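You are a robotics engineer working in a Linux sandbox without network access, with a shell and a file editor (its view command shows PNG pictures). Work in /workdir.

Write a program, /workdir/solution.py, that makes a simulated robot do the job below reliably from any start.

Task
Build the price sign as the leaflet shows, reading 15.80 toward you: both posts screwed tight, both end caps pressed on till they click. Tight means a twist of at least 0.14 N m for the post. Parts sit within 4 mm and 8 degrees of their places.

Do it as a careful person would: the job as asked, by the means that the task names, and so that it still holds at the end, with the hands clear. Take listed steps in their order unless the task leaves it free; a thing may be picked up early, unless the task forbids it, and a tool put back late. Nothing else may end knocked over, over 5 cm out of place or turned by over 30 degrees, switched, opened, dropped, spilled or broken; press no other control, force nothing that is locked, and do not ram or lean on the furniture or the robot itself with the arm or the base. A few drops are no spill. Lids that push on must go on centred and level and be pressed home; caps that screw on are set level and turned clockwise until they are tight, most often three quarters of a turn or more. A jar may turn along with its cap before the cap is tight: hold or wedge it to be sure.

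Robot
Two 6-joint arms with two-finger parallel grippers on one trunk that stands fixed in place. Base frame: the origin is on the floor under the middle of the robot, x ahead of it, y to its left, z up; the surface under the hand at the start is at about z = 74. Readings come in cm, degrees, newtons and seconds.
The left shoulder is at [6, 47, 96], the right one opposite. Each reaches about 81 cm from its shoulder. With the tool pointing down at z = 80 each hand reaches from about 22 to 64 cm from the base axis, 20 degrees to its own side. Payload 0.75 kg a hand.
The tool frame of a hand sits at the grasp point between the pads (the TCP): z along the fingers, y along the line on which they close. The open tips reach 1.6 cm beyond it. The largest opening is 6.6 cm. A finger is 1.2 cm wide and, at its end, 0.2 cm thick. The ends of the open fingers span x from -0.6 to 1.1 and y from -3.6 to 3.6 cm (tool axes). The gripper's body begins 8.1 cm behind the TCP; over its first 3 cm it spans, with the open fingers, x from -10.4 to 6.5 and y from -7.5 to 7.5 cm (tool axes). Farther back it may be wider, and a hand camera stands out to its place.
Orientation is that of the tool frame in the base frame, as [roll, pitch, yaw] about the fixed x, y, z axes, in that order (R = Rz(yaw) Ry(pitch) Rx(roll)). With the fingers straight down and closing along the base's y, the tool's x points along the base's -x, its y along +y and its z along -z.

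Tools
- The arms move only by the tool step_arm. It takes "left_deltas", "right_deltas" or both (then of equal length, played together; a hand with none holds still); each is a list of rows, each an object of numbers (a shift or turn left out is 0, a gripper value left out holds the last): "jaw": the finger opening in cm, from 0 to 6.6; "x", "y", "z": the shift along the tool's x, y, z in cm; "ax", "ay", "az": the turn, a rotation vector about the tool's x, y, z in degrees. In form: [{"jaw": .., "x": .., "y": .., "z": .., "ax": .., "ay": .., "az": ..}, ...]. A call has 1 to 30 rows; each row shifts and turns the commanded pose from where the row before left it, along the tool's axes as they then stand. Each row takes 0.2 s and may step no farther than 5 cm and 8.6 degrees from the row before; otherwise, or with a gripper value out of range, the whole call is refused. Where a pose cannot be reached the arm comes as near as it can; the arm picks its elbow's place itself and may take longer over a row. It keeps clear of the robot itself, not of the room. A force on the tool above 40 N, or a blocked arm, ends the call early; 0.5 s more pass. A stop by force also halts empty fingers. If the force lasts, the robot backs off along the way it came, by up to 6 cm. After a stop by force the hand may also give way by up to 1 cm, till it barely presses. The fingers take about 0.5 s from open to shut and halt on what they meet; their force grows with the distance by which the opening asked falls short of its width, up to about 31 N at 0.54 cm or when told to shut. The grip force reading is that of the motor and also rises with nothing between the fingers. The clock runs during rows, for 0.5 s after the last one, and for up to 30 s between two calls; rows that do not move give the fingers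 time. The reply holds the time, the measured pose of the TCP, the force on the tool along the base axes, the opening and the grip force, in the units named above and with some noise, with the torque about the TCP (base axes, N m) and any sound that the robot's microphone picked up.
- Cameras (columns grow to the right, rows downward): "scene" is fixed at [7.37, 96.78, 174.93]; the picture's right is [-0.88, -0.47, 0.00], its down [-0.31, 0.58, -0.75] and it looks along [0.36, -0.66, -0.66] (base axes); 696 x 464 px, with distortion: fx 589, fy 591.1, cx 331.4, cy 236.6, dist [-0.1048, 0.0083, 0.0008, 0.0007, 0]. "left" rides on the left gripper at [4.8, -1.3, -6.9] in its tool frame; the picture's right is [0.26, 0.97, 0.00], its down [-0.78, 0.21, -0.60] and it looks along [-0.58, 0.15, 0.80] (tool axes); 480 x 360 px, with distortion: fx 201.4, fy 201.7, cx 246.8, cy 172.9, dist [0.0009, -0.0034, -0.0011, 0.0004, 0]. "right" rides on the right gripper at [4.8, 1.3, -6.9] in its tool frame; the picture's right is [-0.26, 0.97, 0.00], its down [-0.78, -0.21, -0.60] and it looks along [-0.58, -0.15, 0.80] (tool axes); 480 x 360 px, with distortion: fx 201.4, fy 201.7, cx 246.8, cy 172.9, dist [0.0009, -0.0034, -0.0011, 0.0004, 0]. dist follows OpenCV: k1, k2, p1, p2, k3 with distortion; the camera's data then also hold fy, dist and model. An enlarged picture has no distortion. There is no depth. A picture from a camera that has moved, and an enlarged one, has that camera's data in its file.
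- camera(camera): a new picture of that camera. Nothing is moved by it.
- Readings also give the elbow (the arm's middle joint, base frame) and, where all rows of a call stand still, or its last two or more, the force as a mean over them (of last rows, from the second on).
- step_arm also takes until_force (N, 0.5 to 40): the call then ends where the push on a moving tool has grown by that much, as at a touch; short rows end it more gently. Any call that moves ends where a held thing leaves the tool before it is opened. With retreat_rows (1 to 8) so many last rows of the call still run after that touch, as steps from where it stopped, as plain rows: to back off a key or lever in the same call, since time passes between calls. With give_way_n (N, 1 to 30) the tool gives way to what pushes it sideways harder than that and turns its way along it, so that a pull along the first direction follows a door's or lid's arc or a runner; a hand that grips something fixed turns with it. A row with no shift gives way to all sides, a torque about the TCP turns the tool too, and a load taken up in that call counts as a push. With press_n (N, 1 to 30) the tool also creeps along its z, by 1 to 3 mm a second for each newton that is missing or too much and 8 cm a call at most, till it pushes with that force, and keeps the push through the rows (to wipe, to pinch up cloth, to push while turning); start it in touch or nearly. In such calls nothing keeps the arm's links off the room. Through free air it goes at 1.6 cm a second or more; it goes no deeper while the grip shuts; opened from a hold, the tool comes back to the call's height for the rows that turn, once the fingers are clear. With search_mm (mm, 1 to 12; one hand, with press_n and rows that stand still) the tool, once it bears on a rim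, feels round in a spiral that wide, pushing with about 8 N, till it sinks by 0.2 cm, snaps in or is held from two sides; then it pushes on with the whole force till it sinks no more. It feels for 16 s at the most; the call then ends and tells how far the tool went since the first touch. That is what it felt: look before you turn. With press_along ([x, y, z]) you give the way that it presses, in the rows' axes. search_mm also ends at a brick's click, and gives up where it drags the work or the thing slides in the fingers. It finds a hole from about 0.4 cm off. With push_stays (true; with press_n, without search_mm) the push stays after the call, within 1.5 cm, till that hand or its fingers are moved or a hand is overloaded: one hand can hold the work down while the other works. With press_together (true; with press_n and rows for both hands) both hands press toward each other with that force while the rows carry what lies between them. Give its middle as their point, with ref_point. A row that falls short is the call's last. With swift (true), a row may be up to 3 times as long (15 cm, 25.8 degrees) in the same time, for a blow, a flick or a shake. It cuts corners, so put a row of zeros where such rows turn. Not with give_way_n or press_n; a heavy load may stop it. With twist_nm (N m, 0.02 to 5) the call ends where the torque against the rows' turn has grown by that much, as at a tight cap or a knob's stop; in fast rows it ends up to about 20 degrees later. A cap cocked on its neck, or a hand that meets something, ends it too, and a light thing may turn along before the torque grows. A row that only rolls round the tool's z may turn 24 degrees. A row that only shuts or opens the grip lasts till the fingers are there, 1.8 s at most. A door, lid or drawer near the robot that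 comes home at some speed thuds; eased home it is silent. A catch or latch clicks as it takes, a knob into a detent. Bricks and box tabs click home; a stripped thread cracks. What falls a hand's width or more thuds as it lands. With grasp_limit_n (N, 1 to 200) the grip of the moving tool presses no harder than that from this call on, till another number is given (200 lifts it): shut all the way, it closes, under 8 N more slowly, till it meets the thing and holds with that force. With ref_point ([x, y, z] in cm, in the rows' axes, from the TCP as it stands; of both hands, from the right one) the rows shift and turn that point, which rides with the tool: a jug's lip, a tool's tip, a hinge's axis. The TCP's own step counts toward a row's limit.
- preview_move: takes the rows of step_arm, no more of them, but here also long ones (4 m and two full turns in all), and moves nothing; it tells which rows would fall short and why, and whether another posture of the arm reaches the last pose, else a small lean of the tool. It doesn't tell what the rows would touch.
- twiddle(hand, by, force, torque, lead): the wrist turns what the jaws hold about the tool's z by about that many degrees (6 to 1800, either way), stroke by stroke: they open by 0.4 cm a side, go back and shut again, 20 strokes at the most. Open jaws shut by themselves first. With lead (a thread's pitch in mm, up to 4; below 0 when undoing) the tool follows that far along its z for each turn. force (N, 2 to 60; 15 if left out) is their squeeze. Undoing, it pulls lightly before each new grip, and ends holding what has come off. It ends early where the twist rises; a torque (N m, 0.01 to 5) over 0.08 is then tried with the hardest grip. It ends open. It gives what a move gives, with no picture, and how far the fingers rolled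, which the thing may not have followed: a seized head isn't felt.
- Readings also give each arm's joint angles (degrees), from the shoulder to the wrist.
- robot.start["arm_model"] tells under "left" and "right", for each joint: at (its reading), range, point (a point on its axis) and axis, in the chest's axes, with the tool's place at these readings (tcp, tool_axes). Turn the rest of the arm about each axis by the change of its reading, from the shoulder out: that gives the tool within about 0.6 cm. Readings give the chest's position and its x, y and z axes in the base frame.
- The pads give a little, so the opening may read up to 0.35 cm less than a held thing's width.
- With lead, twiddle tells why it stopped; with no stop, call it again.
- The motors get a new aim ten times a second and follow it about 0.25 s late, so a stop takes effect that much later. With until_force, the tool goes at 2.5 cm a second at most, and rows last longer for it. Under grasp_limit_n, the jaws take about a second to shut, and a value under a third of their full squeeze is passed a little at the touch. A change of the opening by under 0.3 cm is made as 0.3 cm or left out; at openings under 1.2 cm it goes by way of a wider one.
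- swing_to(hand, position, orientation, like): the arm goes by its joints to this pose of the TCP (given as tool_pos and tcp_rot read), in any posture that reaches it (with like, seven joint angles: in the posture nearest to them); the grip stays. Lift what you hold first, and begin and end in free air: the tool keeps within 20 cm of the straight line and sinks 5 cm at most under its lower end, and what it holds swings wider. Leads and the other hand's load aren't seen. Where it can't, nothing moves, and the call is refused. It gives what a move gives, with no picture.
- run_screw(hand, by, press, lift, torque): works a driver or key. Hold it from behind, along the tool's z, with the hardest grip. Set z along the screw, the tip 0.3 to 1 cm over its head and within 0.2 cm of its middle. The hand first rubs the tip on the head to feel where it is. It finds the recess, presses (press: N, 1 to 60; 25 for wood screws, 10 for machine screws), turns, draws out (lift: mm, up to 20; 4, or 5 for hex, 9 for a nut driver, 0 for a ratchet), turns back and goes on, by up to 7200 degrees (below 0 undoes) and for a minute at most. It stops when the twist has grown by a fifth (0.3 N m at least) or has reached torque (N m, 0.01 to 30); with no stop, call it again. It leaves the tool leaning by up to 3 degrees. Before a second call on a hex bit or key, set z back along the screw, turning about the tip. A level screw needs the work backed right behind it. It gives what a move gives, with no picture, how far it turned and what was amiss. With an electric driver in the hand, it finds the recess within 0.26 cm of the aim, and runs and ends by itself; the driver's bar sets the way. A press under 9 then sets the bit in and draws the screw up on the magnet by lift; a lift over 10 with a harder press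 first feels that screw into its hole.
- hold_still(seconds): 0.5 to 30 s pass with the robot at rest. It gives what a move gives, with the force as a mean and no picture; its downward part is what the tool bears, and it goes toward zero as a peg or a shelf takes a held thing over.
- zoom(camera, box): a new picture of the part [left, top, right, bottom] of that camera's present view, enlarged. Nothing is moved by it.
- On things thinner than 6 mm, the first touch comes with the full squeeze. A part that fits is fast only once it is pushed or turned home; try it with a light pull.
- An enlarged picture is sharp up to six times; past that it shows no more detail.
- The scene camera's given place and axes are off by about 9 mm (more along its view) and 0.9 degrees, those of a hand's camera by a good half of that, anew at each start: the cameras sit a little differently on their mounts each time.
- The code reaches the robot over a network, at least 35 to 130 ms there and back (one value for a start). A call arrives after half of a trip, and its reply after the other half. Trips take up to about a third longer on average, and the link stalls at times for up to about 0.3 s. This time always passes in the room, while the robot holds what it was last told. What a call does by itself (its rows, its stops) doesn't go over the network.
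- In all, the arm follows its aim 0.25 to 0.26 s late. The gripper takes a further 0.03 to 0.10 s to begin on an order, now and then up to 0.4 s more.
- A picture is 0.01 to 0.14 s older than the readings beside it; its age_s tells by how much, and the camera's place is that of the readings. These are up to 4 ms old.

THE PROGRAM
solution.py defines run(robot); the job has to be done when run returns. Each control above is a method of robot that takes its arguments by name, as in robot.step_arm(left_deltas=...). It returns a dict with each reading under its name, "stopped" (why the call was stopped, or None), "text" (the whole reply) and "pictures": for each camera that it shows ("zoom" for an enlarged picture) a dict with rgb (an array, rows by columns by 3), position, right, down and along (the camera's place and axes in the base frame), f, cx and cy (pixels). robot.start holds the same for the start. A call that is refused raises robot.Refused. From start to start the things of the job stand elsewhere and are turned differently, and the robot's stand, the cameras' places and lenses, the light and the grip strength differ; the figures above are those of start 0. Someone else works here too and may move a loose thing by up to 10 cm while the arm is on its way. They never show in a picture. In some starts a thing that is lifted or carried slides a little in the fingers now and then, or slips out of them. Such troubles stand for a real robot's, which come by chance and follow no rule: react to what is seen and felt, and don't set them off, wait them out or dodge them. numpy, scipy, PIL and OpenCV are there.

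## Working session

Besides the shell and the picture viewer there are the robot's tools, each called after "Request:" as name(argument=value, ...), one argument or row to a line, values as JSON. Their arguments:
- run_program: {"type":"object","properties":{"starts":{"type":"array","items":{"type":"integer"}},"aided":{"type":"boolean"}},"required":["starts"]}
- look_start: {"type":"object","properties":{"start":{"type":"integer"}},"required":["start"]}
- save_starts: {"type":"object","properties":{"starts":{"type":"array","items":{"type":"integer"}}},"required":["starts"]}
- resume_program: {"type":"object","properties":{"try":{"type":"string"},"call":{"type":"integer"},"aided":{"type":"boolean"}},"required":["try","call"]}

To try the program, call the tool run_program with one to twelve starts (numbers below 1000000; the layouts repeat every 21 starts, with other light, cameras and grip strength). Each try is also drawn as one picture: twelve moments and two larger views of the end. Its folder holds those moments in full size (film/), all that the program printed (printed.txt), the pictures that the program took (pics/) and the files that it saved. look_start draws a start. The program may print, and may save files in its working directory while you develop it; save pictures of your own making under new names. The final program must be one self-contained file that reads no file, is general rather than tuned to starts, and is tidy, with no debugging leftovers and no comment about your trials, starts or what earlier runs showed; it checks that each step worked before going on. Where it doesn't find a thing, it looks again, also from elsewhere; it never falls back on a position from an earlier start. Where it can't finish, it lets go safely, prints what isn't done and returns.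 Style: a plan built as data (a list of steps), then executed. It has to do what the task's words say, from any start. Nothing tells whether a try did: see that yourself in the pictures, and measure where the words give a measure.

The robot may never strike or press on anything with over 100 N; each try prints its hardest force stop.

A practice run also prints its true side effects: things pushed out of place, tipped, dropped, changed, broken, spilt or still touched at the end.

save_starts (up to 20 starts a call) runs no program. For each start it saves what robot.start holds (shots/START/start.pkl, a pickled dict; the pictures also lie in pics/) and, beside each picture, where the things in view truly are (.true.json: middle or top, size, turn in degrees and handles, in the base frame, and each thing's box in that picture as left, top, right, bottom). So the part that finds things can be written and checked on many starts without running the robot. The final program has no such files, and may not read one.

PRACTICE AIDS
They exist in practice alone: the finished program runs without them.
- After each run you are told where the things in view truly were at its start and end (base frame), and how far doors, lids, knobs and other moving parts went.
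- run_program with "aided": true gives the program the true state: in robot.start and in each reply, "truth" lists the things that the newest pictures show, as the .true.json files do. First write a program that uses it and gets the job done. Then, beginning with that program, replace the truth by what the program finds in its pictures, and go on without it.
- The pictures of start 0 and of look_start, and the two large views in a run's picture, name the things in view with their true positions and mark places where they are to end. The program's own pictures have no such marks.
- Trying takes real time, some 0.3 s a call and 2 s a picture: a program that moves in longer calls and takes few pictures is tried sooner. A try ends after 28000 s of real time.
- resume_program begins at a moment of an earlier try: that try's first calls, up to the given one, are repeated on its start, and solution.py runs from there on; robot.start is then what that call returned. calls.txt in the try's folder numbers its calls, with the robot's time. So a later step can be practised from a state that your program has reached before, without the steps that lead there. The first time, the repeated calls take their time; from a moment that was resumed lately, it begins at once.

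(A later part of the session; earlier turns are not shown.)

Request:
run_program(
  starts=[328,329,330,331,332,333,334,336,337,338,339,340],
  aided=true,
)

```text
start 328: the program ran to its end; ended at 1297 s after 1045 calls; force stops 0; side effects: none; picture: runs/053_start328/film.png
truly, at the start (base frame, cm): sign frame middle [34.2, -18.3, 79.5], turned 90.0 degrees; figure one tile middle [46.5, 31.9, 77.6], turned -90.0 degrees; figure five tile middle [53.5, 42.7, 77.6], turned -90.0 degrees; point tile middle [46.5, 37.3, 77.6], turned -90.0 degrees; figure eight tile middle [46.5, 48.1, 77.6], turned -90.0 degrees; figure zero tile middle [53.5, 48.1, 77.6], turned -90.0 degrees; top rail middle [52.5, -23.7, 75.4], turned -93.0 degrees; offer card middle [59.0, -20.0, 78.1], turned -90.0 degrees; post middle [39.0, 15.7, 75.2], turned 173.0 degrees; post middle [43.4, -7.2, 75.2], turned 138.0 degrees; end cap middle [40.2, 31.5, 75.1], turned -167.0 degrees; end cap middle [32.0, 9.3, 75.1], turned -67.0 degrees; sign base middle [55.0, 10.0, 75.2], turned -90.0 degrees; figure nine tile middle [53.5, 31.9, 77.6], turned -90.0 degrees; figure six tile middle [53.5, 37.3, 77.6], turned -90.0 degrees; figure three tile middle [46.5, 42.7, 77.6], turned -90.0 degrees
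truly, at the end (base frame, cm): sign frame middle [34.8, 3.3, 89.0], turned -89.0 degrees; figure one tile middle [34.7, 9.7, 88.7], turned -89.0 degrees; figure five tile middle [34.8, 5.5, 88.7], turned -89.0 degrees; point tile middle [34.8, 1.2, 88.7], turned -89.0 degrees; figure eight tile middle [34.9, -3.2, 88.7], turned -89.0 degrees; figure zero tile middle [34.9, -7.4, 88.7], turned -89.0 degrees; top rail middle [34.8, 3.4, 93.3], turned -89.0 degrees; offer card middle [34.8, 3.4, 97.1], turned -89.0 degrees; post middle [34.7, 12.3, 80.2], turned -119.0 degrees; post middle [34.9, -5.7, 80.2], turned -44.0 degrees; end cap middle [34.6, 16.9, 94.4], turned 30.0 degrees; end cap middle [35.0, -10.3, 94.4], turned 25.0 degrees

start 329: the program ran to its end; ended at 1408 s after 1169 calls; force stops 0; side effects: none; picture: runs/053_start329/film.png
truly, at the start (base frame, cm): sign frame middle [50.2, -22.9, 79.5], turned 94.0 degrees; figure one tile middle [56.5, 31.9, 77.6], turned -90.0 degrees; figure five tile middle [63.5, 42.7, 77.6], turned -90.0 degrees; point tile middle [56.5, 37.3, 77.6], turned -90.0 degrees; figure eight tile middle [56.5, 48.1, 77.6], turned -90.0 degrees; figure zero tile middle [63.5, 48.1, 77.6], turned -90.0 degrees; top rail middle [61.1, -22.7, 75.4], turned -88.0 degrees; offer card middle [69.0, -20.0, 78.1], turned -90.0 degrees; post middle [38.4, 42.7, 75.2], turned 50.0 degrees; post middle [48.5, 3.0, 75.2], turned 63.0 degrees; end cap middle [47.8, 17.0, 75.1], turned 159.0 degrees; end cap middle [55.8, 18.0, 75.1], turned 27.0 degrees; sign base middle [65.0, 10.0, 75.2], turned -90.0 degrees; figure nine tile middle [63.5, 31.9, 77.6], turned -90.0 degrees; figure three tile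 middle [56.5, 42.7, 77.6], turned -90.0 degrees
truly, at the end (base frame, cm): sign frame middle [35.0, 3.8, 89.0], turned -86.0 degrees; figure one tile middle [34.5, 10.2, 88.7], turned -85.0 degrees; figure zero tile middle [35.8, -7.0, 88.7], turned -86.0 degrees; top rail middle [35.0, 3.8, 93.3], turned -86.0 degrees; offer card middle [35.0, 3.9, 97.1], turned -86.0 degrees; post middle [34.4, 12.7, 80.2], turned -129.0 degrees; post middle [35.6, -5.2, 80.2], turned -176.0 degrees; end cap middle [36.0, -9.8, 94.4], turned -5.0 degrees; end cap middle [34.0, 17.3, 94.4], turned -11.0 degrees

start 330: the program ran to its end; ended at 1500 s after 1174 calls; force stops 0; side effects: none; picture: runs/053_start330/film.png
truly, at the start (base frame, cm): sign frame middle [38.1, -23.9, 79.5], turned -103.0 degrees; figure one tile middle [46.5, 31.9, 77.6], turned -90.0 degrees; figure five tile middle [53.5, 42.7, 77.6], turned -90.0 degrees; point tile middle [46.5, 37.3, 77.6], turned -90.0 degrees; figure eight tile middle [46.5, 48.1, 77.6], turned -90.0 degrees; figure zero tile middle [53.5, 48.1, 77.6], turned -90.0 degrees; top rail middle [46.8, -20.6, 75.4], turned -92.0 degrees; offer card middle [59.0, -20.0, 78.1], turned -90.0 degrees; post middle [69.8, 12.6, 75.2], turned 42.0 degrees; post middle [35.1, 5.6, 75.2], turned 10.0 degrees; end cap middle [40.4, 18.8, 75.1], turned 157.0 degrees; end cap middle [36.7, 10.9, 75.1], turned -16.0 degrees; sign base middle [55.0, 10.0, 75.2], turned -90.0 degrees; figure nine tile middle [53.5, 31.9, 77.6], turned -90.0 degrees; figure three tile middle [46.5, 42.7, 77.6], turned -90.0 degrees; figure six tile middle [53.5, 37.3, 77.6], turned -90.0 degrees
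truly, at the end (base frame, cm): sign frame middle [35.4, 3.8, 89.0], turned -88.0 degrees; figure one tile middle [35.1, 10.2, 88.7], turned -88.0 degrees; figure five tile middle [35.3, 5.9, 88.7], turned -87.0 degrees; point tile middle [35.5, 1.7, 88.7], turned -87.0 degrees; figure eight tile middle [35.7, -2.7, 88.7], turned -88.0 degrees; figure zero tile middle [35.9, -6.9, 88.7], turned -87.0 degrees; top rail middle [35.4, 3.8, 93.3], turned -88.0 degrees; offer card middle [35.5, 3.7, 97.1], turned -88.0 degrees; post middle [35.0, 12.9, 80.2], turned -21.0 degrees; post middle [35.8, -5.1, 80.2], turned 81.0 degrees; end cap middle [34.8, 17.4, 94.4], turned -41.0 degrees; end cap middle [36.0, -9.8, 94.4], turned -4.0 degrees
Trying to lay the right post ready: the right post is not where it was

start 331: the program ran to its end; ended at 1275 s after 1034 calls; force stops 1, the hardest at 40 N; side effects: none; picture: runs/053_start331/film.png
truly, at the start (base frame, cm): sign frame middle [34.9, -25.9, 79.5], turned 159.0 degrees; figure one tile middle [51.5, 16.9, 77.6], turned -90.0 degrees; figure five tile middle [58.5, 27.7, 77.6], turned -90.0 degrees; point tile middle [51.5, 22.3, 77.6], turned -90.0 degrees; figure eight tile middle [51.5, 33.1, 77.6], turned -90.0 degrees; figure zero tile middle [58.5, 33.1, 77.6], turned -90.0 degrees; top rail middle [57.8, -43.0, 75.4], turned 87.0 degrees; offer card middle [64.0, -35.0, 78.1], turned -90.0 degrees; post middle [59.1, 11.5, 75.2], turned 176.0 degrees; post middle [42.3, -1.0, 75.2], turned -120.0 degrees; end cap middle [69.9, 12.5, 75.1], turned 81.0 degrees; end cap middle [46.7, -15.2, 75.1], turned -7.0 degrees; figure nine tile middle [58.5, 16.9, 77.6], turned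 -90.0 degrees; figure three tile middle [51.5, 27.7, 77.6], turned -90.0 degrees; figure six tile middle [58.5, 22.3, 77.6], turned -90.0 degrees; sign base middle [60.0, -5.0, 75.2], turned -90.0 degrees
truly, at the end (base frame, cm): sign frame middle [36.4, 3.0, 89.0], turned -87.0 degrees; figure one tile middle [36.1, 9.4, 88.7], turned -86.0 degrees; figure five tile middle [36.3, 5.1, 88.7], turned -86.0 degrees; point tile middle [36.6, 0.8, 88.7], turned -87.0 degrees; figure zero tile middle [37.1, -7.8, 88.7], turned -86.0 degrees; top rail middle [36.5, 3.0, 93.3], turned 93.0 degrees; offer card middle [36.5, 3.0, 97.1], turned -86.0 degrees; post middle [35.9, 11.9, 80.2], turned 20.0 degrees; post middle [37.0, -6.1, 80.2], turned -72.0 degrees; end cap middle [35.6, 16.5, 94.4], turned -78.0 degrees; end cap middle [37.2, -10.6, 94.4], turned 92.0 degrees

start 332: the program ran to its end; ended at 1322 s after 1085 calls; force stops 0; side effects: none; picture: runs/053_start332/film.png
truly, at the start (base frame, cm): sign frame middle [42.1, -25.4, 79.5], turned -64.0 degrees; figure one tile middle [51.5, 26.9, 77.6], turned -90.0 degrees; figure five tile middle [58.5, 37.7, 77.6], turned -90.0 degrees; point tile middle [51.5, 32.3, 77.6], turned -90.0 degrees; figure eight tile middle [51.5, 43.1, 77.6], turned -90.0 degrees; figure zero tile middle [58.5, 43.1, 77.6], turned -90.0 degrees; top rail middle [57.0, -34.2, 75.4], turned -97.0 degrees; offer card middle [64.0, -25.0, 78.1], turned -90.0 degrees; post middle [65.2, 39.3, 75.3], turned -60.0 degrees; post middle [39.6, 0.5, 75.2], turned 37.0 degrees; end cap middle [44.3, 22.4, 75.1], turned 56.0 degrees; end cap middle [48.8, -8.7, 75.1], turned 60.0 degrees
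truly, at the end (base frame, cm): sign frame middle [36.3, 3.9, 89.0], turned -87.0 degrees; figure one tile middle [36.1, 10.3, 88.7], turned -87.0 degrees; figure five tile middle [36.3, 6.0, 88.7], turned -87.0 degrees; point tile middle [36.4, 1.8, 88.7], turned -87.0 degrees; top rail middle [36.4, 3.9, 93.3], turned -87.0 degrees; offer card middle [36.4, 3.9, 97.1], turned -87.0 degrees; post middle [35.9, 12.8, 80.2], turned 162.0 degrees; post middle [36.7, -5.1, 80.2], turned 158.0 degrees; end cap middle [35.7, 17.5, 94.4], turned -20.0 degrees; end cap middle [37.0, -9.7, 94.4], turned 86.0 degrees
Trying to lay the right post ready: the right post is not where it was

start 333: the program ran to its end; ended at 720 s after 351 calls; force stops 0; side effects: none; picture: runs/053_start333/film.png
truly, at the start (base frame, cm): sign frame middle [29.2, -12.6, 79.5], turned -98.0 degrees; figure one tile middle [46.5, 36.9, 77.6], turned -90.0 degrees; figure five tile middle [53.5, 47.7, 77.6], turned -90.0 degrees; point tile middle [46.5, 42.3, 77.6], turned -90.0 degrees; figure eight tile middle [46.5, 53.1, 77.6], turned -90.0 degrees; figure zero tile middle [53.5, 53.1, 77.6], turned -90.0 degrees; top rail middle [53.9, -20.4, 75.4], turned -91.0 degrees; offer card middle [59.0, -15.0, 78.1], turned -90.0 degrees; post middle [40.2, 12.8, 75.2], turned -51.0 degrees; post middle [25.4, 3.6, 75.2], turned -117.0 degrees; end cap middle [45.3, 23.3, 75.1], turned -2.0 degrees; end cap middle [47.3, -5.3, 75.1], turned 160.0 degrees; figure nine tile middle [53.5, 36.9, 77.6], turned -90.0 degrees; sign base middle [55.0, 15.0, 75.2], turned -90.0 degrees; figure six tile middle [53.5, 42.3, 77.6], turned -90.0 degrees; figure three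 tile middle [46.5, 47.7, 77.6], turned -90.0 degrees
truly, at the end (base frame, cm): sign frame middle [29.2, -12.6, 79.5], turned -98.0 degrees; figure one tile middle [46.5, 36.9, 77.6], turned -90.0 degrees; figure five tile middle [53.5, 47.7, 77.6], turned -90.0 degrees; point tile middle [46.5, 42.3, 77.6], turned -90.0 degrees; figure eight tile middle [46.5, 53.1, 77.6], turned -90.0 degrees; figure zero tile middle [53.5, 53.1, 77.6], turned -90.0 degrees; top rail middle [53.9, -20.4, 75.4], turned -91.0 degrees; offer card middle [59.0, -15.0, 78.1], turned -90.0 degrees; post middle [40.2, 12.8, 75.2], turned -51.0 degrees; post middle [25.4, 3.6, 75.2], turned -117.0 degrees; end cap middle [30.5, 33.8, 75.1], turned -135.0 degrees; end cap middle [33.8, -46.0, 75.1], turned -93.0 degrees
Trying to lay the left post ready: the left post is not where it was
Trying to lay the left post ready: the left post is not where it was
Trying to lay the left post ready: the left post is not where it was
Trying to lay the left post ready: the left post is not where it was
Trying to lay the left post ready: the left post is not where it was
Trying to lay the left post ready: the left post is not where it was
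Trying to lay the left post ready: the left post is not where it was
Trying to lay the left post ready: the left post is not where it was
Trying to lay the left post ready: the left post is not where it was
Trying to lay the left post ready: the left post is not where it was
GAVE UP lay the left post ready

start 334: the program ran to its end; ended at 1367 s after 1081 calls; force stops 0; side effects: none; picture: runs/053_start334/film.png
truly, at the start (base frame, cm): sign frame middle [32.9, -12.3, 79.5], turned -153.0 degrees; figure one tile middle [46.5, 36.9, 77.6], turned -90.0 degrees; figure five tile middle [53.5, 47.7, 77.6], turned -90.0 degrees; point tile middle [46.5, 42.3, 77.6], turned -90.0 degrees; figure eight tile middle [46.5, 53.1, 77.6], turned -90.0 degrees; figure zero tile middle [53.5, 53.1, 77.6], turned -90.0 degrees; top rail middle [50.8, -20.8, 75.4], turned -94.0 degrees; offer card middle [59.0, -15.0, 78.1], turned -90.0 degrees; post middle [34.3, 32.2, 75.2], turned 58.0 degrees; post middle [34.5, 11.2, 75.2], turned 84.0 degrees; end cap middle [42.5, 14.2, 75.1], turned -156.0 degrees; end cap middle [45.3, 7.1, 75.1], turned -118.0 degrees; figure nine tile middle [53.5, 36.9, 77.6], turned -90.0 degrees; figure six tile middle [53.5, 42.3, 77.6], turned -90.0 degrees; figure three tile middle [46.5, 47.7, 77.6], turned -90.0 degrees; sign base middle [55.0, 15.0, 75.2], turned -90.0 degrees
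truly, at the end (base frame, cm): sign frame middle [35.5, 5.0, 89.0], turned -88.0 degrees; figure one tile middle [35.3, 11.4, 88.7], turned -87.0 degrees; figure five tile middle [35.4, 7.2, 88.7], turned -87.0 degrees; point tile middle [35.6, 2.9, 88.7], turned -87.0 degrees; figure eight tile middle [35.8, -1.4, 88.7], turned -88.0 degrees; figure zero tile middle [36.0, -5.7, 88.7], turned -88.0 degrees; top rail middle [35.5, 5.1, 93.3], turned -87.0 degrees; offer card middle [35.5, 5.2, 97.1], turned -87.0 degrees; post middle [35.2, 14.0, 80.2], turned -88.0 degrees; post middle [35.9, -4.0, 80.2], turned 122.0 degrees; end cap middle [34.9, 18.6, 94.4], turned 140.0 degrees; end cap middle [36.1, -8.6, 94.4], turned -167.0 degrees

start 336: the program ran to its end; ended at 1257 s after 1044 calls; force stops 0; side effects: none; picture: runs/053_start336/film.png
truly, at the start (base frame, cm): sign frame middle [49.7, -29.2, 79.5], turned -86.0 degrees; figure one tile middle [51.5, 26.9, 77.6], turned -90.0 degrees; figure five tile middle [58.5, 37.7, 77.6], turned -90.0 degrees; point tile middle [51.5, 32.3, 77.6], turned -90.0 degrees; figure eight tile middle [51.5, 43.1, 77.6], turned -90.0 degrees; figure zero tile middle [58.5, 43.1, 77.6], turned -90.0 degrees; top rail middle [57.0, -29.0, 75.4], turned -96.0 degrees; offer card middle [64.0, -25.0, 78.1], turned -90.0 degrees; post middle [44.1, 11.6, 75.2], turned -101.0 degrees; post middle [69.8, -22.9, 75.2], turned -74.0 degrees; end cap middle [38.6, 8.8, 75.1], turned -174.0 degrees; end cap middle [40.0, -13.2, 75.1], turned 108.0 degrees; figure nine tile middle [58.5, 26.9, 77.6], turned -90.0 degrees; sign base middle [60.0, 5.0, 75.2], turned -90.0 degrees; figure three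 tile middle [51.5, 37.7, 77.6], turned -90.0 degrees; figure six tile middle [58.5, 32.3, 77.6], turned -90.0 degrees
truly, at the end (base frame, cm): sign frame middle [35.6, 3.8, 89.0], turned -86.0 degrees; figure one tile middle [35.3, 10.2, 88.7], turned -86.0 degrees; figure five tile middle [35.5, 5.9, 88.7], turned -86.0 degrees; point tile middle [35.8, 1.7, 88.7], turned -86.0 degrees; figure eight tile middle [36.0, -2.7, 88.7], turned -86.0 degrees; figure zero tile middle [36.3, -7.0, 88.7], turned -86.0 degrees; top rail middle [35.6, 3.7, 93.3], turned -86.0 degrees; offer card middle [35.6, 3.7, 97.1], turned -86.0 degrees; post middle [35.1, 12.8, 80.2], turned 149.0 degrees; post middle [36.2, -5.2, 80.2], turned -56.0 degrees; end cap middle [34.8, 17.4, 94.4], turned -7.0 degrees; end cap middle [36.5, -9.8, 94.4], turned -142.0 degrees; figure three tile middle [51.5, 37.7, 77.6], turned -90.0 degrees

start 337: the program ran to its end; ended at 1680 s after 1333 calls; force stops 3, the hardest at 40 N; side effects: none; picture: runs/053_start337/film.png
truly, at the start (base frame, cm): sign frame middle [48.8, -20.1, 79.5], turned -68.0 degrees; figure one tile middle [56.5, 31.9, 77.6], turned -90.0 degrees; figure five tile middle [63.5, 42.7, 77.6], turned -90.0 degrees; point tile middle [56.5, 37.3, 77.6], turned -90.0 degrees; figure eight tile middle [56.5, 48.1, 77.6], turned -90.0 degrees; figure zero tile middle [63.5, 48.1, 77.6], turned -90.0 degrees; top rail middle [60.2, -21.3, 75.4], turned -85.0 degrees; offer card middle [69.0, -20.0, 78.1], turned -90.0 degrees; post middle [46.2, 44.2, 75.2], turned -129.0 degrees; post middle [50.4, 2.4, 75.2], turned -15.0 degrees; end cap middle [48.1, 21.6, 75.1], turned -46.0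 degrees; end cap middle [53.8, 16.1, 75.1], turned 63.0 degrees; sign base middle [65.0, 10.0, 75.2], turned -90.0 degrees; figure nine tile middle [63.5, 31.9, 77.6], turned -90.0 degrees
truly, at the end (base frame, cm): sign frame middle [35.5, 3.8, 89.0], turned -86.0 degrees; figure one tile middle [35.0, 10.2, 88.7], turned -87.0 degrees; figure five tile middle [35.3, 5.9, 88.7], turned -86.0 degrees; point tile middle [35.6, 1.7, 88.7], turned -86.0 degrees; figure eight tile middle [35.9, -2.6, 88.7], turned -86.0 degrees; top rail middle [35.5, 3.8, 93.3], turned -86.0 degrees; offer card middle [35.5, 3.7, 97.1], turned -86.0 degrees; post middle [36.1, -5.2, 80.2], turned 74.0 degrees; post middle [34.8, 12.8, 80.2], turned 38.0 degrees; end cap middle [34.6, 17.4, 94.4], turned 116.0 degrees; end cap middle [36.4, -9.8, 94.4], turned 141.0 degrees
Trying to lay the left cap ready: the left cap is not where it was
Trying to lay the right post ready: the right post is not where it was
Trying to seat the frame: the right arm was stopped: stopped in row 5 (right hand): the held thing left the tool; the commanded pose is now the measured one
Trying to seat the card: the card sticks in its slot

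start 338: the program ran to its end; ended at 1402 s after 1157 calls; force stops 0; side effects: none; picture: runs/053_start338/film.png
truly, at the start (base frame, cm): sign frame middle [46.2, -29.7, 79.5], turned -92.0 degrees; figure one tile middle [56.5, 31.9, 77.6], turned -90.0 degrees; figure five tile middle [63.5, 42.7, 77.6], turned -90.0 degrees; point tile middle [56.5, 37.3, 77.6], turned -90.0 degrees; figure eight tile middle [56.5, 48.1, 77.6], turned -90.0 degrees; figure zero tile middle [63.5, 48.1, 77.6], turned -90.0 degrees; top rail middle [41.2, -7.8, 75.4], turned -16.0 degrees; offer card middle [69.0, -20.0, 78.1], turned -90.0 degrees; post middle [48.6, 22.7, 75.2], turned -95.0 degrees; post middle [51.9, 10.2, 75.2], turned -91.0 degrees; end cap middle [55.2, 19.8, 75.1], turned 157.0 degrees; end cap middle [46.1, 9.2, 75.1], turned -51.0 degrees; figure three tile middle [56.5, 42.7, 77.6], turned -90.0 degrees; figure nine tile middle [63.5, 31.9, 77.6], turned -90.0 degrees; figure six tile middle [63.5, 37.3, 77.6], turned -90.0 degrees; sign base middle [65.0, 10.0, 75.2], turned -90.0 degrees
truly, at the end (base frame, cm): sign frame middle [37.2, 4.1, 89.0], turned -90.0 degrees; figure one tile middle [37.2, 10.5, 88.7], turned -90.0 degrees; figure five tile middle [37.2, 6.2, 88.7], turned -90.0 degrees; point tile middle [37.2, 1.9, 88.7], turned -90.0 degrees; figure eight tile middle [37.3, -2.4, 88.7], turned -90.0 degrees; figure zero tile middle [37.3, -6.6, 88.7], turned -90.0 degrees; top rail middle [37.2, 4.1, 93.3], turned 90.0 degrees; offer card middle [37.2, 4.2, 97.1], turned -90.0 degrees; post middle [37.2, 13.1, 80.2], turned 165.0 degrees; post middle [37.3, -4.9, 80.2], turned 27.0 degrees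; end cap middle [37.1, 17.7, 94.4], turned 132.0 degrees; end cap middle [37.3, -9.5, 94.4], turned 133.0 degrees; figure three tile middle [56.5, 42.7, 77.6], turned -90.0 degrees

start 339: the program ran to its end; ended at 973 s after 604 calls; force stops 0; side effects: ps post on the floor; picture: runs/053_start339/film.png
truly, at the start (base frame, cm): sign frame middle [35.6, -25.6, 79.5], turned 89.0 degrees; figure one tile middle [51.5, 16.9, 77.6], turned -90.0 degrees; figure five tile middle [58.5, 27.7, 77.6], turned -90.0 degrees; point tile middle [51.5, 22.3, 77.6], turned -90.0 degrees; figure eight tile middle [51.5, 33.1, 77.6], turned -90.0 degrees; figure zero tile middle [58.5, 33.1, 77.6], turned -90.0 degrees; top rail middle [53.1, -37.4, 75.4], turned 101.0 degrees; offer card middle [64.0, -35.0, 78.1], turned -90.0 degrees; post middle [38.7, 10.0, 75.2], turned 97.0 degrees; post middle [70.9, -19.4, 75.2], turned 44.0 degrees; end cap middle [46.4, 12.8, 75.1], turned -104.0 degrees; end cap middle [50.2, -5.5, 75.1], turned 53.0 degrees; figure three tile middle [51.5, 27.7, 77.6], turned -90.0 degrees; figure nine tile middle [58.5, 16.9, 77.6], turned -90.0 degrees; sign base middle [60.0, -5.0, 75.2], turned -90.0 degrees; figure six tile middle [58.5, 22.3, 77.6], turned -90.0 degrees
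truly, at the end (base frame, cm): sign frame middle [42.0, -39.1, 79.5], turned 105.0 degrees; figure one tile middle [51.5, 16.9, 77.6], turned -90.0 degrees; figure five tile middle [58.5, 27.7, 77.6], turned -90.0 degrees; point tile middle [51.5, 22.3, 77.6], turned -90.0 degrees; figure eight tile middle [51.5, 33.1, 77.6], turned -90.0 degrees; figure zero tile middle [58.5, 33.1, 77.6], turned -90.0 degrees; top rail middle [53.1, -37.4, 75.4], turned 101.0 degrees; offer card middle [64.0, -35.0, 78.1], turned -90.0 degrees; post middle [58.6, 44.0, 78.8], turned 34.0 degrees; end cap middle [39.8, 28.1, 75.1], turned 92.0 degrees; end cap middle [34.8, -54.3, 75.1], turned 150.0 degrees
Trying to lay the left post ready: the left post is not where it was
Trying to lay the right post ready: the right arm was stopped: stopped in row 5 (right hand): the held thing left the tool; the commanded pose is now the measured one
Trying to lay the right post ready: the right arm was stopped: stopped in row 13 (right hand): the held thing left the tool; the commanded pose is now the measured one
Trying to lay the right post ready: not found: right post
Trying to lay the right post ready: not found: right post
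Trying to lay the right post ready: the right post is out of reach
Trying to lay the right post ready: the right post is out of reach
Trying to lay the right post ready: the right post is out of reach
Trying to lay the right post ready: the right post is out of reach
Trying to lay the right post ready: the right post is out of reach
Trying to lay the right post ready: the right post is out of reach
Trying to lay the right post ready: the right post is out of reach
GAVE UP lay the right post ready

start 340: the program ran to its end; ended at 1305 s after 1047 calls; force stops 0; side effects: none; picture: runs/053_start340/film.png
truly, at the start (base frame, cm): sign frame middle [42.3, -8.5, 79.5], turned -7.0 degrees; figure one tile middle [46.5, 31.9, 77.6], turned -90.0 degrees; figure five tile middle [53.5, 42.7, 77.6], turned -90.0 degrees; point tile middle [46.5, 37.3, 77.6], turned -90.0 degrees; figure eight tile middle [46.5, 48.1, 77.6], turned -90.0 degrees; figure zero tile middle [53.5, 48.1, 77.6], turned -90.0 degrees; top rail middle [46.8, -33.3, 75.4], turned -95.0 degrees; offer card middle [59.0, -20.0, 78.1], turned -90.0 degrees; post middle [41.8, 44.4, 75.2], turned -59.0 degrees; post middle [39.7, -21.4, 75.2], turned -103.0 degrees; end cap middle [43.7, 16.9, 75.1], turned -119.0 degrees; end cap middle [33.2, 16.2, 75.1], turned -36.0 degrees; sign base middle [55.0, 10.0, 75.2], turned -90.0 degrees; figure nine tile middle [53.5, 31.9, 77.6], turned -90.0 degrees; figure six tile middle [53.5, 37.3, 77.6], turned -90.0 degrees; figure three tile middle [46.5, 42.7, 77.6], turned -90.0 degrees
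truly, at the end (base frame, cm): sign frame middle [35.5, 3.8, 89.0], turned -88.0 degrees; point tile middle [35.6, 1.7, 88.7], turned -88.0 degrees; figure eight tile middle [35.8, -2.6, 88.7], turned -88.0 degrees; top rail middle [35.5, 3.9, 93.3], turned -88.0 degrees; offer card middle [35.5, 4.0, 97.1], turned -87.0 degrees; post middle [35.1, 12.8, 80.2], turned 83.0 degrees; post middle [35.9, -5.2, 80.2], turned 138.0 degrees; end cap middle [35.0, 17.4, 94.4], turned 47.0 degrees; end cap middle [36.1, -9.7, 94.4], turned 75.0 degrees
```

```bash
cd /workdir; cp -r src src_bak8; ls runs | tail -15; wc -l src/*; cat runs/053_start333/log.txt | cut -c1-220 | head -120
```

```text
050_start346
051_start321
052_start321
053_start328
053_start329
053_start330
053_start331
053_start332
053_start333
053_start334
053_start336
053_start337
053_start338
053_start339
053_start340
      0 src/__pycache__
    104 src/a_geometry.py
    173 src/b_shapes.py
    114 src/c_kinematics.py
    130 src/d_belief.py
    238 src/e_vision.py
    195 src/f_arm.py
    252 src/g_cell.py
    236 src/h_grasps.py
    323 src/i_find.py
    353 src/j_skills.py
    260 src/k_job.py
   2378 total
## 0 find the large things call 0 cpu 1 wall 0
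  v001 [7] scene f510 0.0s  (0)
   examine rack scene [50.86 46.29 74.57] -90.0 1.0 [0.9  0.62 0.64 0.93]
   examine base scene [55.14 15.01 74.63] -90.0 1.0 [0.82 0.69 0.64 0.65 0.82 0.82 0.82 0.83 0.82 0.84]
   examine leaflet scene [78.4  52.77 87.28] -85.0 1.0 [0.99 0.99 1.   1.   1.   0.38 0.99 0.33 0.99 0.99]
   examine frame scene [ 28.78 -11.85  79.5 ] -99.0 1.0 [0.91 0.79 0.81 0.93]
   examine rail scene [ 53.49 -19.72  75.36] 89.0 1.0 [0.98 0.48 0.31 0.46 0.28 0.31 0.7  0.74 1.  ]
   examine card stand scene [92.29 -1.17 74.92] -110.0 1.0 [0.   0.   0.   0.   0.   0.   0.01 0.   0.01 0.01]
   examine card stand scene [94.57 -5.92 74.96] -90.0 1.0 [0.   0.01 0.   0.01 0.   0.01 0.03 0.03 0.03 0.03]
   examine card stand scene [ 91.2  -15.06  74.94] -119.0 1.0 [0.   0.01 0.01 0.01 0.01]
   examine card stand scene [ 58.71 -14.52  74.98] -90.0 1.0 [0.84 0.85 0.01 0.06 0.82 0.82]
   examine left post scene [39.99 13.48 75.28] 164.0 0.0 [0.75 0.74 0.94 0.95 0.39 0.9  0.6  0.61 0.94 0.94]
   examine right post scene [24.96  4.25 75.24] -7.0 -0.0 [0.77 0.93 0.78 0.76 0.93 0.46 0.93 0.49 0.93 0.94]
   examine left cap scene [46.98 -4.82 75.09] 15.0 1.0 [1.   1.   1.   1.   0.49 0.54 0.47 0.38 1.   1.  ]
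   examine right cap scene [45.1  23.95 75.08] 45.0 1.0 [1.   1.   1.   1.   0.42 0.44 0.39 0.37 1.   1.  ]
== saved s1 at call 20
   cmp frame(29,-12 h-99 up1.0) d0.7 y-98; rail(53,-20 h89 up1.0) d0.6 y-91; card(59,-15 h-90 up1.0) d0.5 y-90; left post(40,13 h-52 up0.0) d0.7 y-51; right post(25,4 h-27 up-0.0) d0.8 y-117; left cap(47,-5 h15 up1.0) d0
## 1 calibrate the left arm call 21 cpu 12 wall 66
  v002 [28] left f197 0.3s tile "6":0.62 (13)
  v003 [33] left f197 0.6s right cap:0.60 stud:0.69 spigot:0.56 (10)
  v004 [38] left f197 0.1s  (3)
  v005 [41] left f197 0.2s tile "0":0.67 tile "6":0.48 (10)
  v006 [44] left f197 0.2s rack:0.33 left cap:0.69 (7)
  v007 [47] left f197 0.1s frame:0.72 card:0.71 (3)
== saved s2 at call 47
## 2 calibrate the right arm call 47 cpu 14 wall 120
  v008 [58] right f197 0.8s rack:0.74 card:0.39 tile "0":0.62 tile "6":0.47 tile ".":0.67 left post:0.75 (16)
  v009 [61] right f197 0.1s  (5)
  v010 [66] right f197 0.9s base:0.75 flash:0.00 tile "0":0.74 tile "5":0.62 stud:0.63 stud:0.73 (14)
  v011 [69] right f197 0.1s frame:0.70 (2)
  v012 [76] right f197 0.4s base:0.57 card stand:0.46 flash:0.70 right cap:0.63 stud:0.69 (11)
  v013 [81] right f197 0.2s card stand:0.44 card:0.54 flash:0.66 (4)
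== saved s3 at call 81
## 3 find all parts call 81 cpu 16 wall 197
  v014 [84] right f197 0.1s card:0.47 flash:0.61 (6)
   examine rail right [ 53.54 -20.69  75.39] 89.0 1.0 [0.98 0.5  0.35 0.64 0.29 0.38 0.4  1.   1.   0.97]
  v015 [88] right f197 0.6s card stand:0.48 card:0.36 spigot:0.67 (12)
   examine frame right [ 28.88 -12.73  79.57] -99.0 1.0 [0.98 0.74 0.89 0.84 0.4  0.4  0.98 0.94]
  v016 [92] right f197 0.1s  (5)
   examine left cap right [46.97 -5.56 75.09] 13.0 1.0 [0.93 0.7  0.57 0.68 0.44 0.37 0.35 0.36 0.85 0.93]
  v017 [100] left f197 0.1s frame:0.60 (5)
   examine right post left [25.02  3.63 75.3 ] 129.0 0.0 [0.96 0.73 0.47 0.97 0.96 0.74 0.52 0.96 0.97 0.97]
  v018 [103] left f197 0.2s flash:0.58 (9)
   examine left post left [39.98 12.84 75.27] -171.0 0.0 [0.96 0.58 0.73 0.56 0.73 0.96 0.58 0.44 0.96 0.96]
  v019 [107] left f197 1.0s base:0.70 frame:0.62 card stand:0.71 card:0.26 left cap:0.49 stud:0.73 (11)
   examine right cap left [45.22 23.25 75.08] 40.0 1.0 [0.95 0.93 0.64 0.4  0.75 0.4  0.31 0.31 0.92 0.95]
== saved s4 at call 108
   cmp base(55,15 h-90 up1.0) d0.1 y-90; frame(29,-13 h-99 up1.0) d0.3 y-98; rail(54,-21 h89 up1.0) d0.4 y-91; card(59,-15 h-90 up1.0) d0.4 y-90; left post(40,13 h-51 up-0.0) d0.2 y-51; right post(25,4 h-27 up0.0) d0.3 y
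## 4 read the tiles call 109 cpu 23 wall 262
  v020 [112] scene f1653 0.2s  (13)
   read [4 3 1 5 6 0 7 2] [0.92 0.92 0.91 0.94 0.92 0.91 0.88 0.97]
== saved s5 at call 112
## 5 lay the left cap ready call 112 cpu 23 wall 269
  v021 [115] left f197 0.1s  (5)
  v022 [117] left f367 0.1s  (3)
   jaw 2.02 2.2 lean 0.1184669868880115 skew 0.0 q [ 31.  38.  94.   0.  47. 134.] at [0.15 0.26 2.15]
  v023 [121] left f197 0.2s left cap:1.00 (5)
  v024 [124] left f197 0.1s left cap:0.91 (4)
  v025 [126] left f197 0.1s left cap:0.91 stud:0.63 (4)
  v026 [131] left f197 0.5s  (5)
== saved s6 at call 131
## 6 lay the right cap ready call 131 cpu 27 wall 323
  v027 [136] right f197 0.5s  (5)
  v028 [138] right f348 0.4s  (2)
   jaw 2.1 2.2 lean 15.365676629895617 skew 0.0 q [ 44.  52.  67.   7.  47. 144.] at [-0.28 -0.49  2.04]
  v029 [142] right f197 0.2s right cap:0.97 (5)
  v030 [145] right f197 0.2s right cap:1.00 (1)
  v031 [147] right f197 0.1s right cap:0.97 (1)
  v032 [152] right f197 0.1s  (1)
== saved s7 at call 152
## 7 lay the left post ready call 152 cpu 31 wall 374
  v033 [159] left f197 0.3s  (5)
      ends left post left 32 0.9023725713249672
  v034 [161] left f360 0.2s left post:0.28 spigot:0.29 (2)
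  v035 [161] left f360 0.2s left post:0.40 spigot:0.54 (2)
  v036 [161] left f360 0.3s left post:0.56 spigot:0.53 (2)
!! TROUBLE lay the left post ready : the left post is not where it was
  v037 [168] scene f510 0.6s card stand:0.71 card:0.48 flash:0.45 tile "1":0.48 tile "9":0.69 (20)
   examine left post scene [39.98 12.92 75.26] 153.0 0.0 [0.74 0.93 0.74 0.93 0.55 0.96 0.28 0.68 0.93 0.93]
  v038 [172] right f197 1.5s base:0.71 leaflet:0.54 card:0.00 tile "0":0.62 tile "5":0.62 (14)
   examine left post right [40.05 12.8  75.27] 151.0 0.0 [0.99 0.58 0.99 0.61 0.64 0.99 0.59 0.71 0.99 0.99]
  v039 [180] left f197 0.1s  (5)
      ends left post left 34 0.8833781802671575
  v040 [182] left f362 0.1s left post:0.32 spigot:0.26 (2)
  v041 [182] left f362 0.1s left post:0.45 spigot:0.54 (2)
  v042 [182] left f362 0.1s left post:0.56 (2)
!! TROUBLE lay the left post ready : the left post is not where it was
  v043 [191] scene f510 0.4s card stand:0.75 card:0.51 flash:0.46 tile "1":0.50 tile "9":0.70 (20)
   examine left post scene [40.01 12.86 75.26] 149.0 0.0 [0.75 0.94 0.74 0.94 0.47 0.94 0.61 0.52 0.94 0.94]
  v044 [195] right f197 0.2s base:0.69 leaflet:0.62 tile "0":0.42 tile "6":0.56 (11)
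   examine left post right [40.02 12.85 75.26] 47.0 0.0 [0.98 0.57 0.84 0.56 0.66 0.98 0.54 0.59 0.98 0.98]
  v045 [203] left f197 0.2s stud:0.68 (6)
      ends left post left 28 0.8658009622429641
  v046 [205] left f365 0.1s left post:0.31 spigot:0.27 (2)
  v047 [205] left f365 0.2s left post:0.40 spigot:0.63 (2)
  v048 [205] left f365 0.1s left post:0.39 spigot:0.64 (2)
!! TROUBLE lay the left post ready : the left post is not where it was
  v049 [212] scene f510 0.3s card stand:0.74 card:0.51 flash:0.41 tile "1":0.50 tile "9":0.70 (20)
   examine left post scene [40.02 12.86 75.25] 147.0 0.0 [0.74 0.73 0.94 0.94 0.48 0.49 0.56 0.65 0.94 0.94]
  v050 [218] left f197 0.2s rail:0.70 flash:0.48 right cap:0.67 (10)
   examine left post left [40.   12.88 75.25] 130.0 0.0 [0.97 0.52 0.97 0.56 0.73 0.97 0.61 0.97 0.97]
  v051 [222] left f197 0.1s spigot:0.74 (5)
  v052 [222] left f197 0.1s  (5)
  v053 [222] left f197 0.1s left post:0.66 spigot:0.61 (5)
      ends left post left 32 0.9130152997841122
  v054 [224] left f363 0.1s left post:0.36 spigot:0.19 (2)
  v055 [224] left f363 0.1s left post:0.55 spigot:0.58 (2)
  v056 [224] left f363 0.1s left post:0.52 spigot:0.73 (2)
!! TROUBLE lay the left post ready : the left post is not where it was
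  v057 [231] scene f510 1.2s card:0.53 flash:0.45 tile "1":0.46 tile "9":0.70 (20)
   examine left post scene [40.01 12.87 75.26] 148.0 0.0 [0.76 0.75 0.94 0.94 0.47 0.52 0.53 0.67 0.94 0.94]
  v058 [237] left f197 0.1s rail:0.42 right cap:0.51 (7)
   examine left post left [39.97 12.87 75.25] 138.0 0.0 [0.96 0.63 0.96 0.74 0.96 0.61 0.96 0.75 0.96 0.96]
  v059 [241] left f197 0.1s spigot:0.65 (5)
      ends left post left 29 0.9365807128450863
  v060 [243] left f362 0.1s left post:0.30 spigot:0.27 (2)
  v061 [243] left f362 0.1s left post:0.44 spigot:0.60 (2)
  v062 [243] left f362 0.1s left post:0.40 spigot:0.47 (2)
!! TROUBLE lay the left post ready : the left post is not where it was
  v063 [250] scene f510 0.4s card stand:0.74 card:0.52 flash:0.46 tile "1":0.47 tile "9":0.70 (20)wc: src/__pycache__: Is a directory
```

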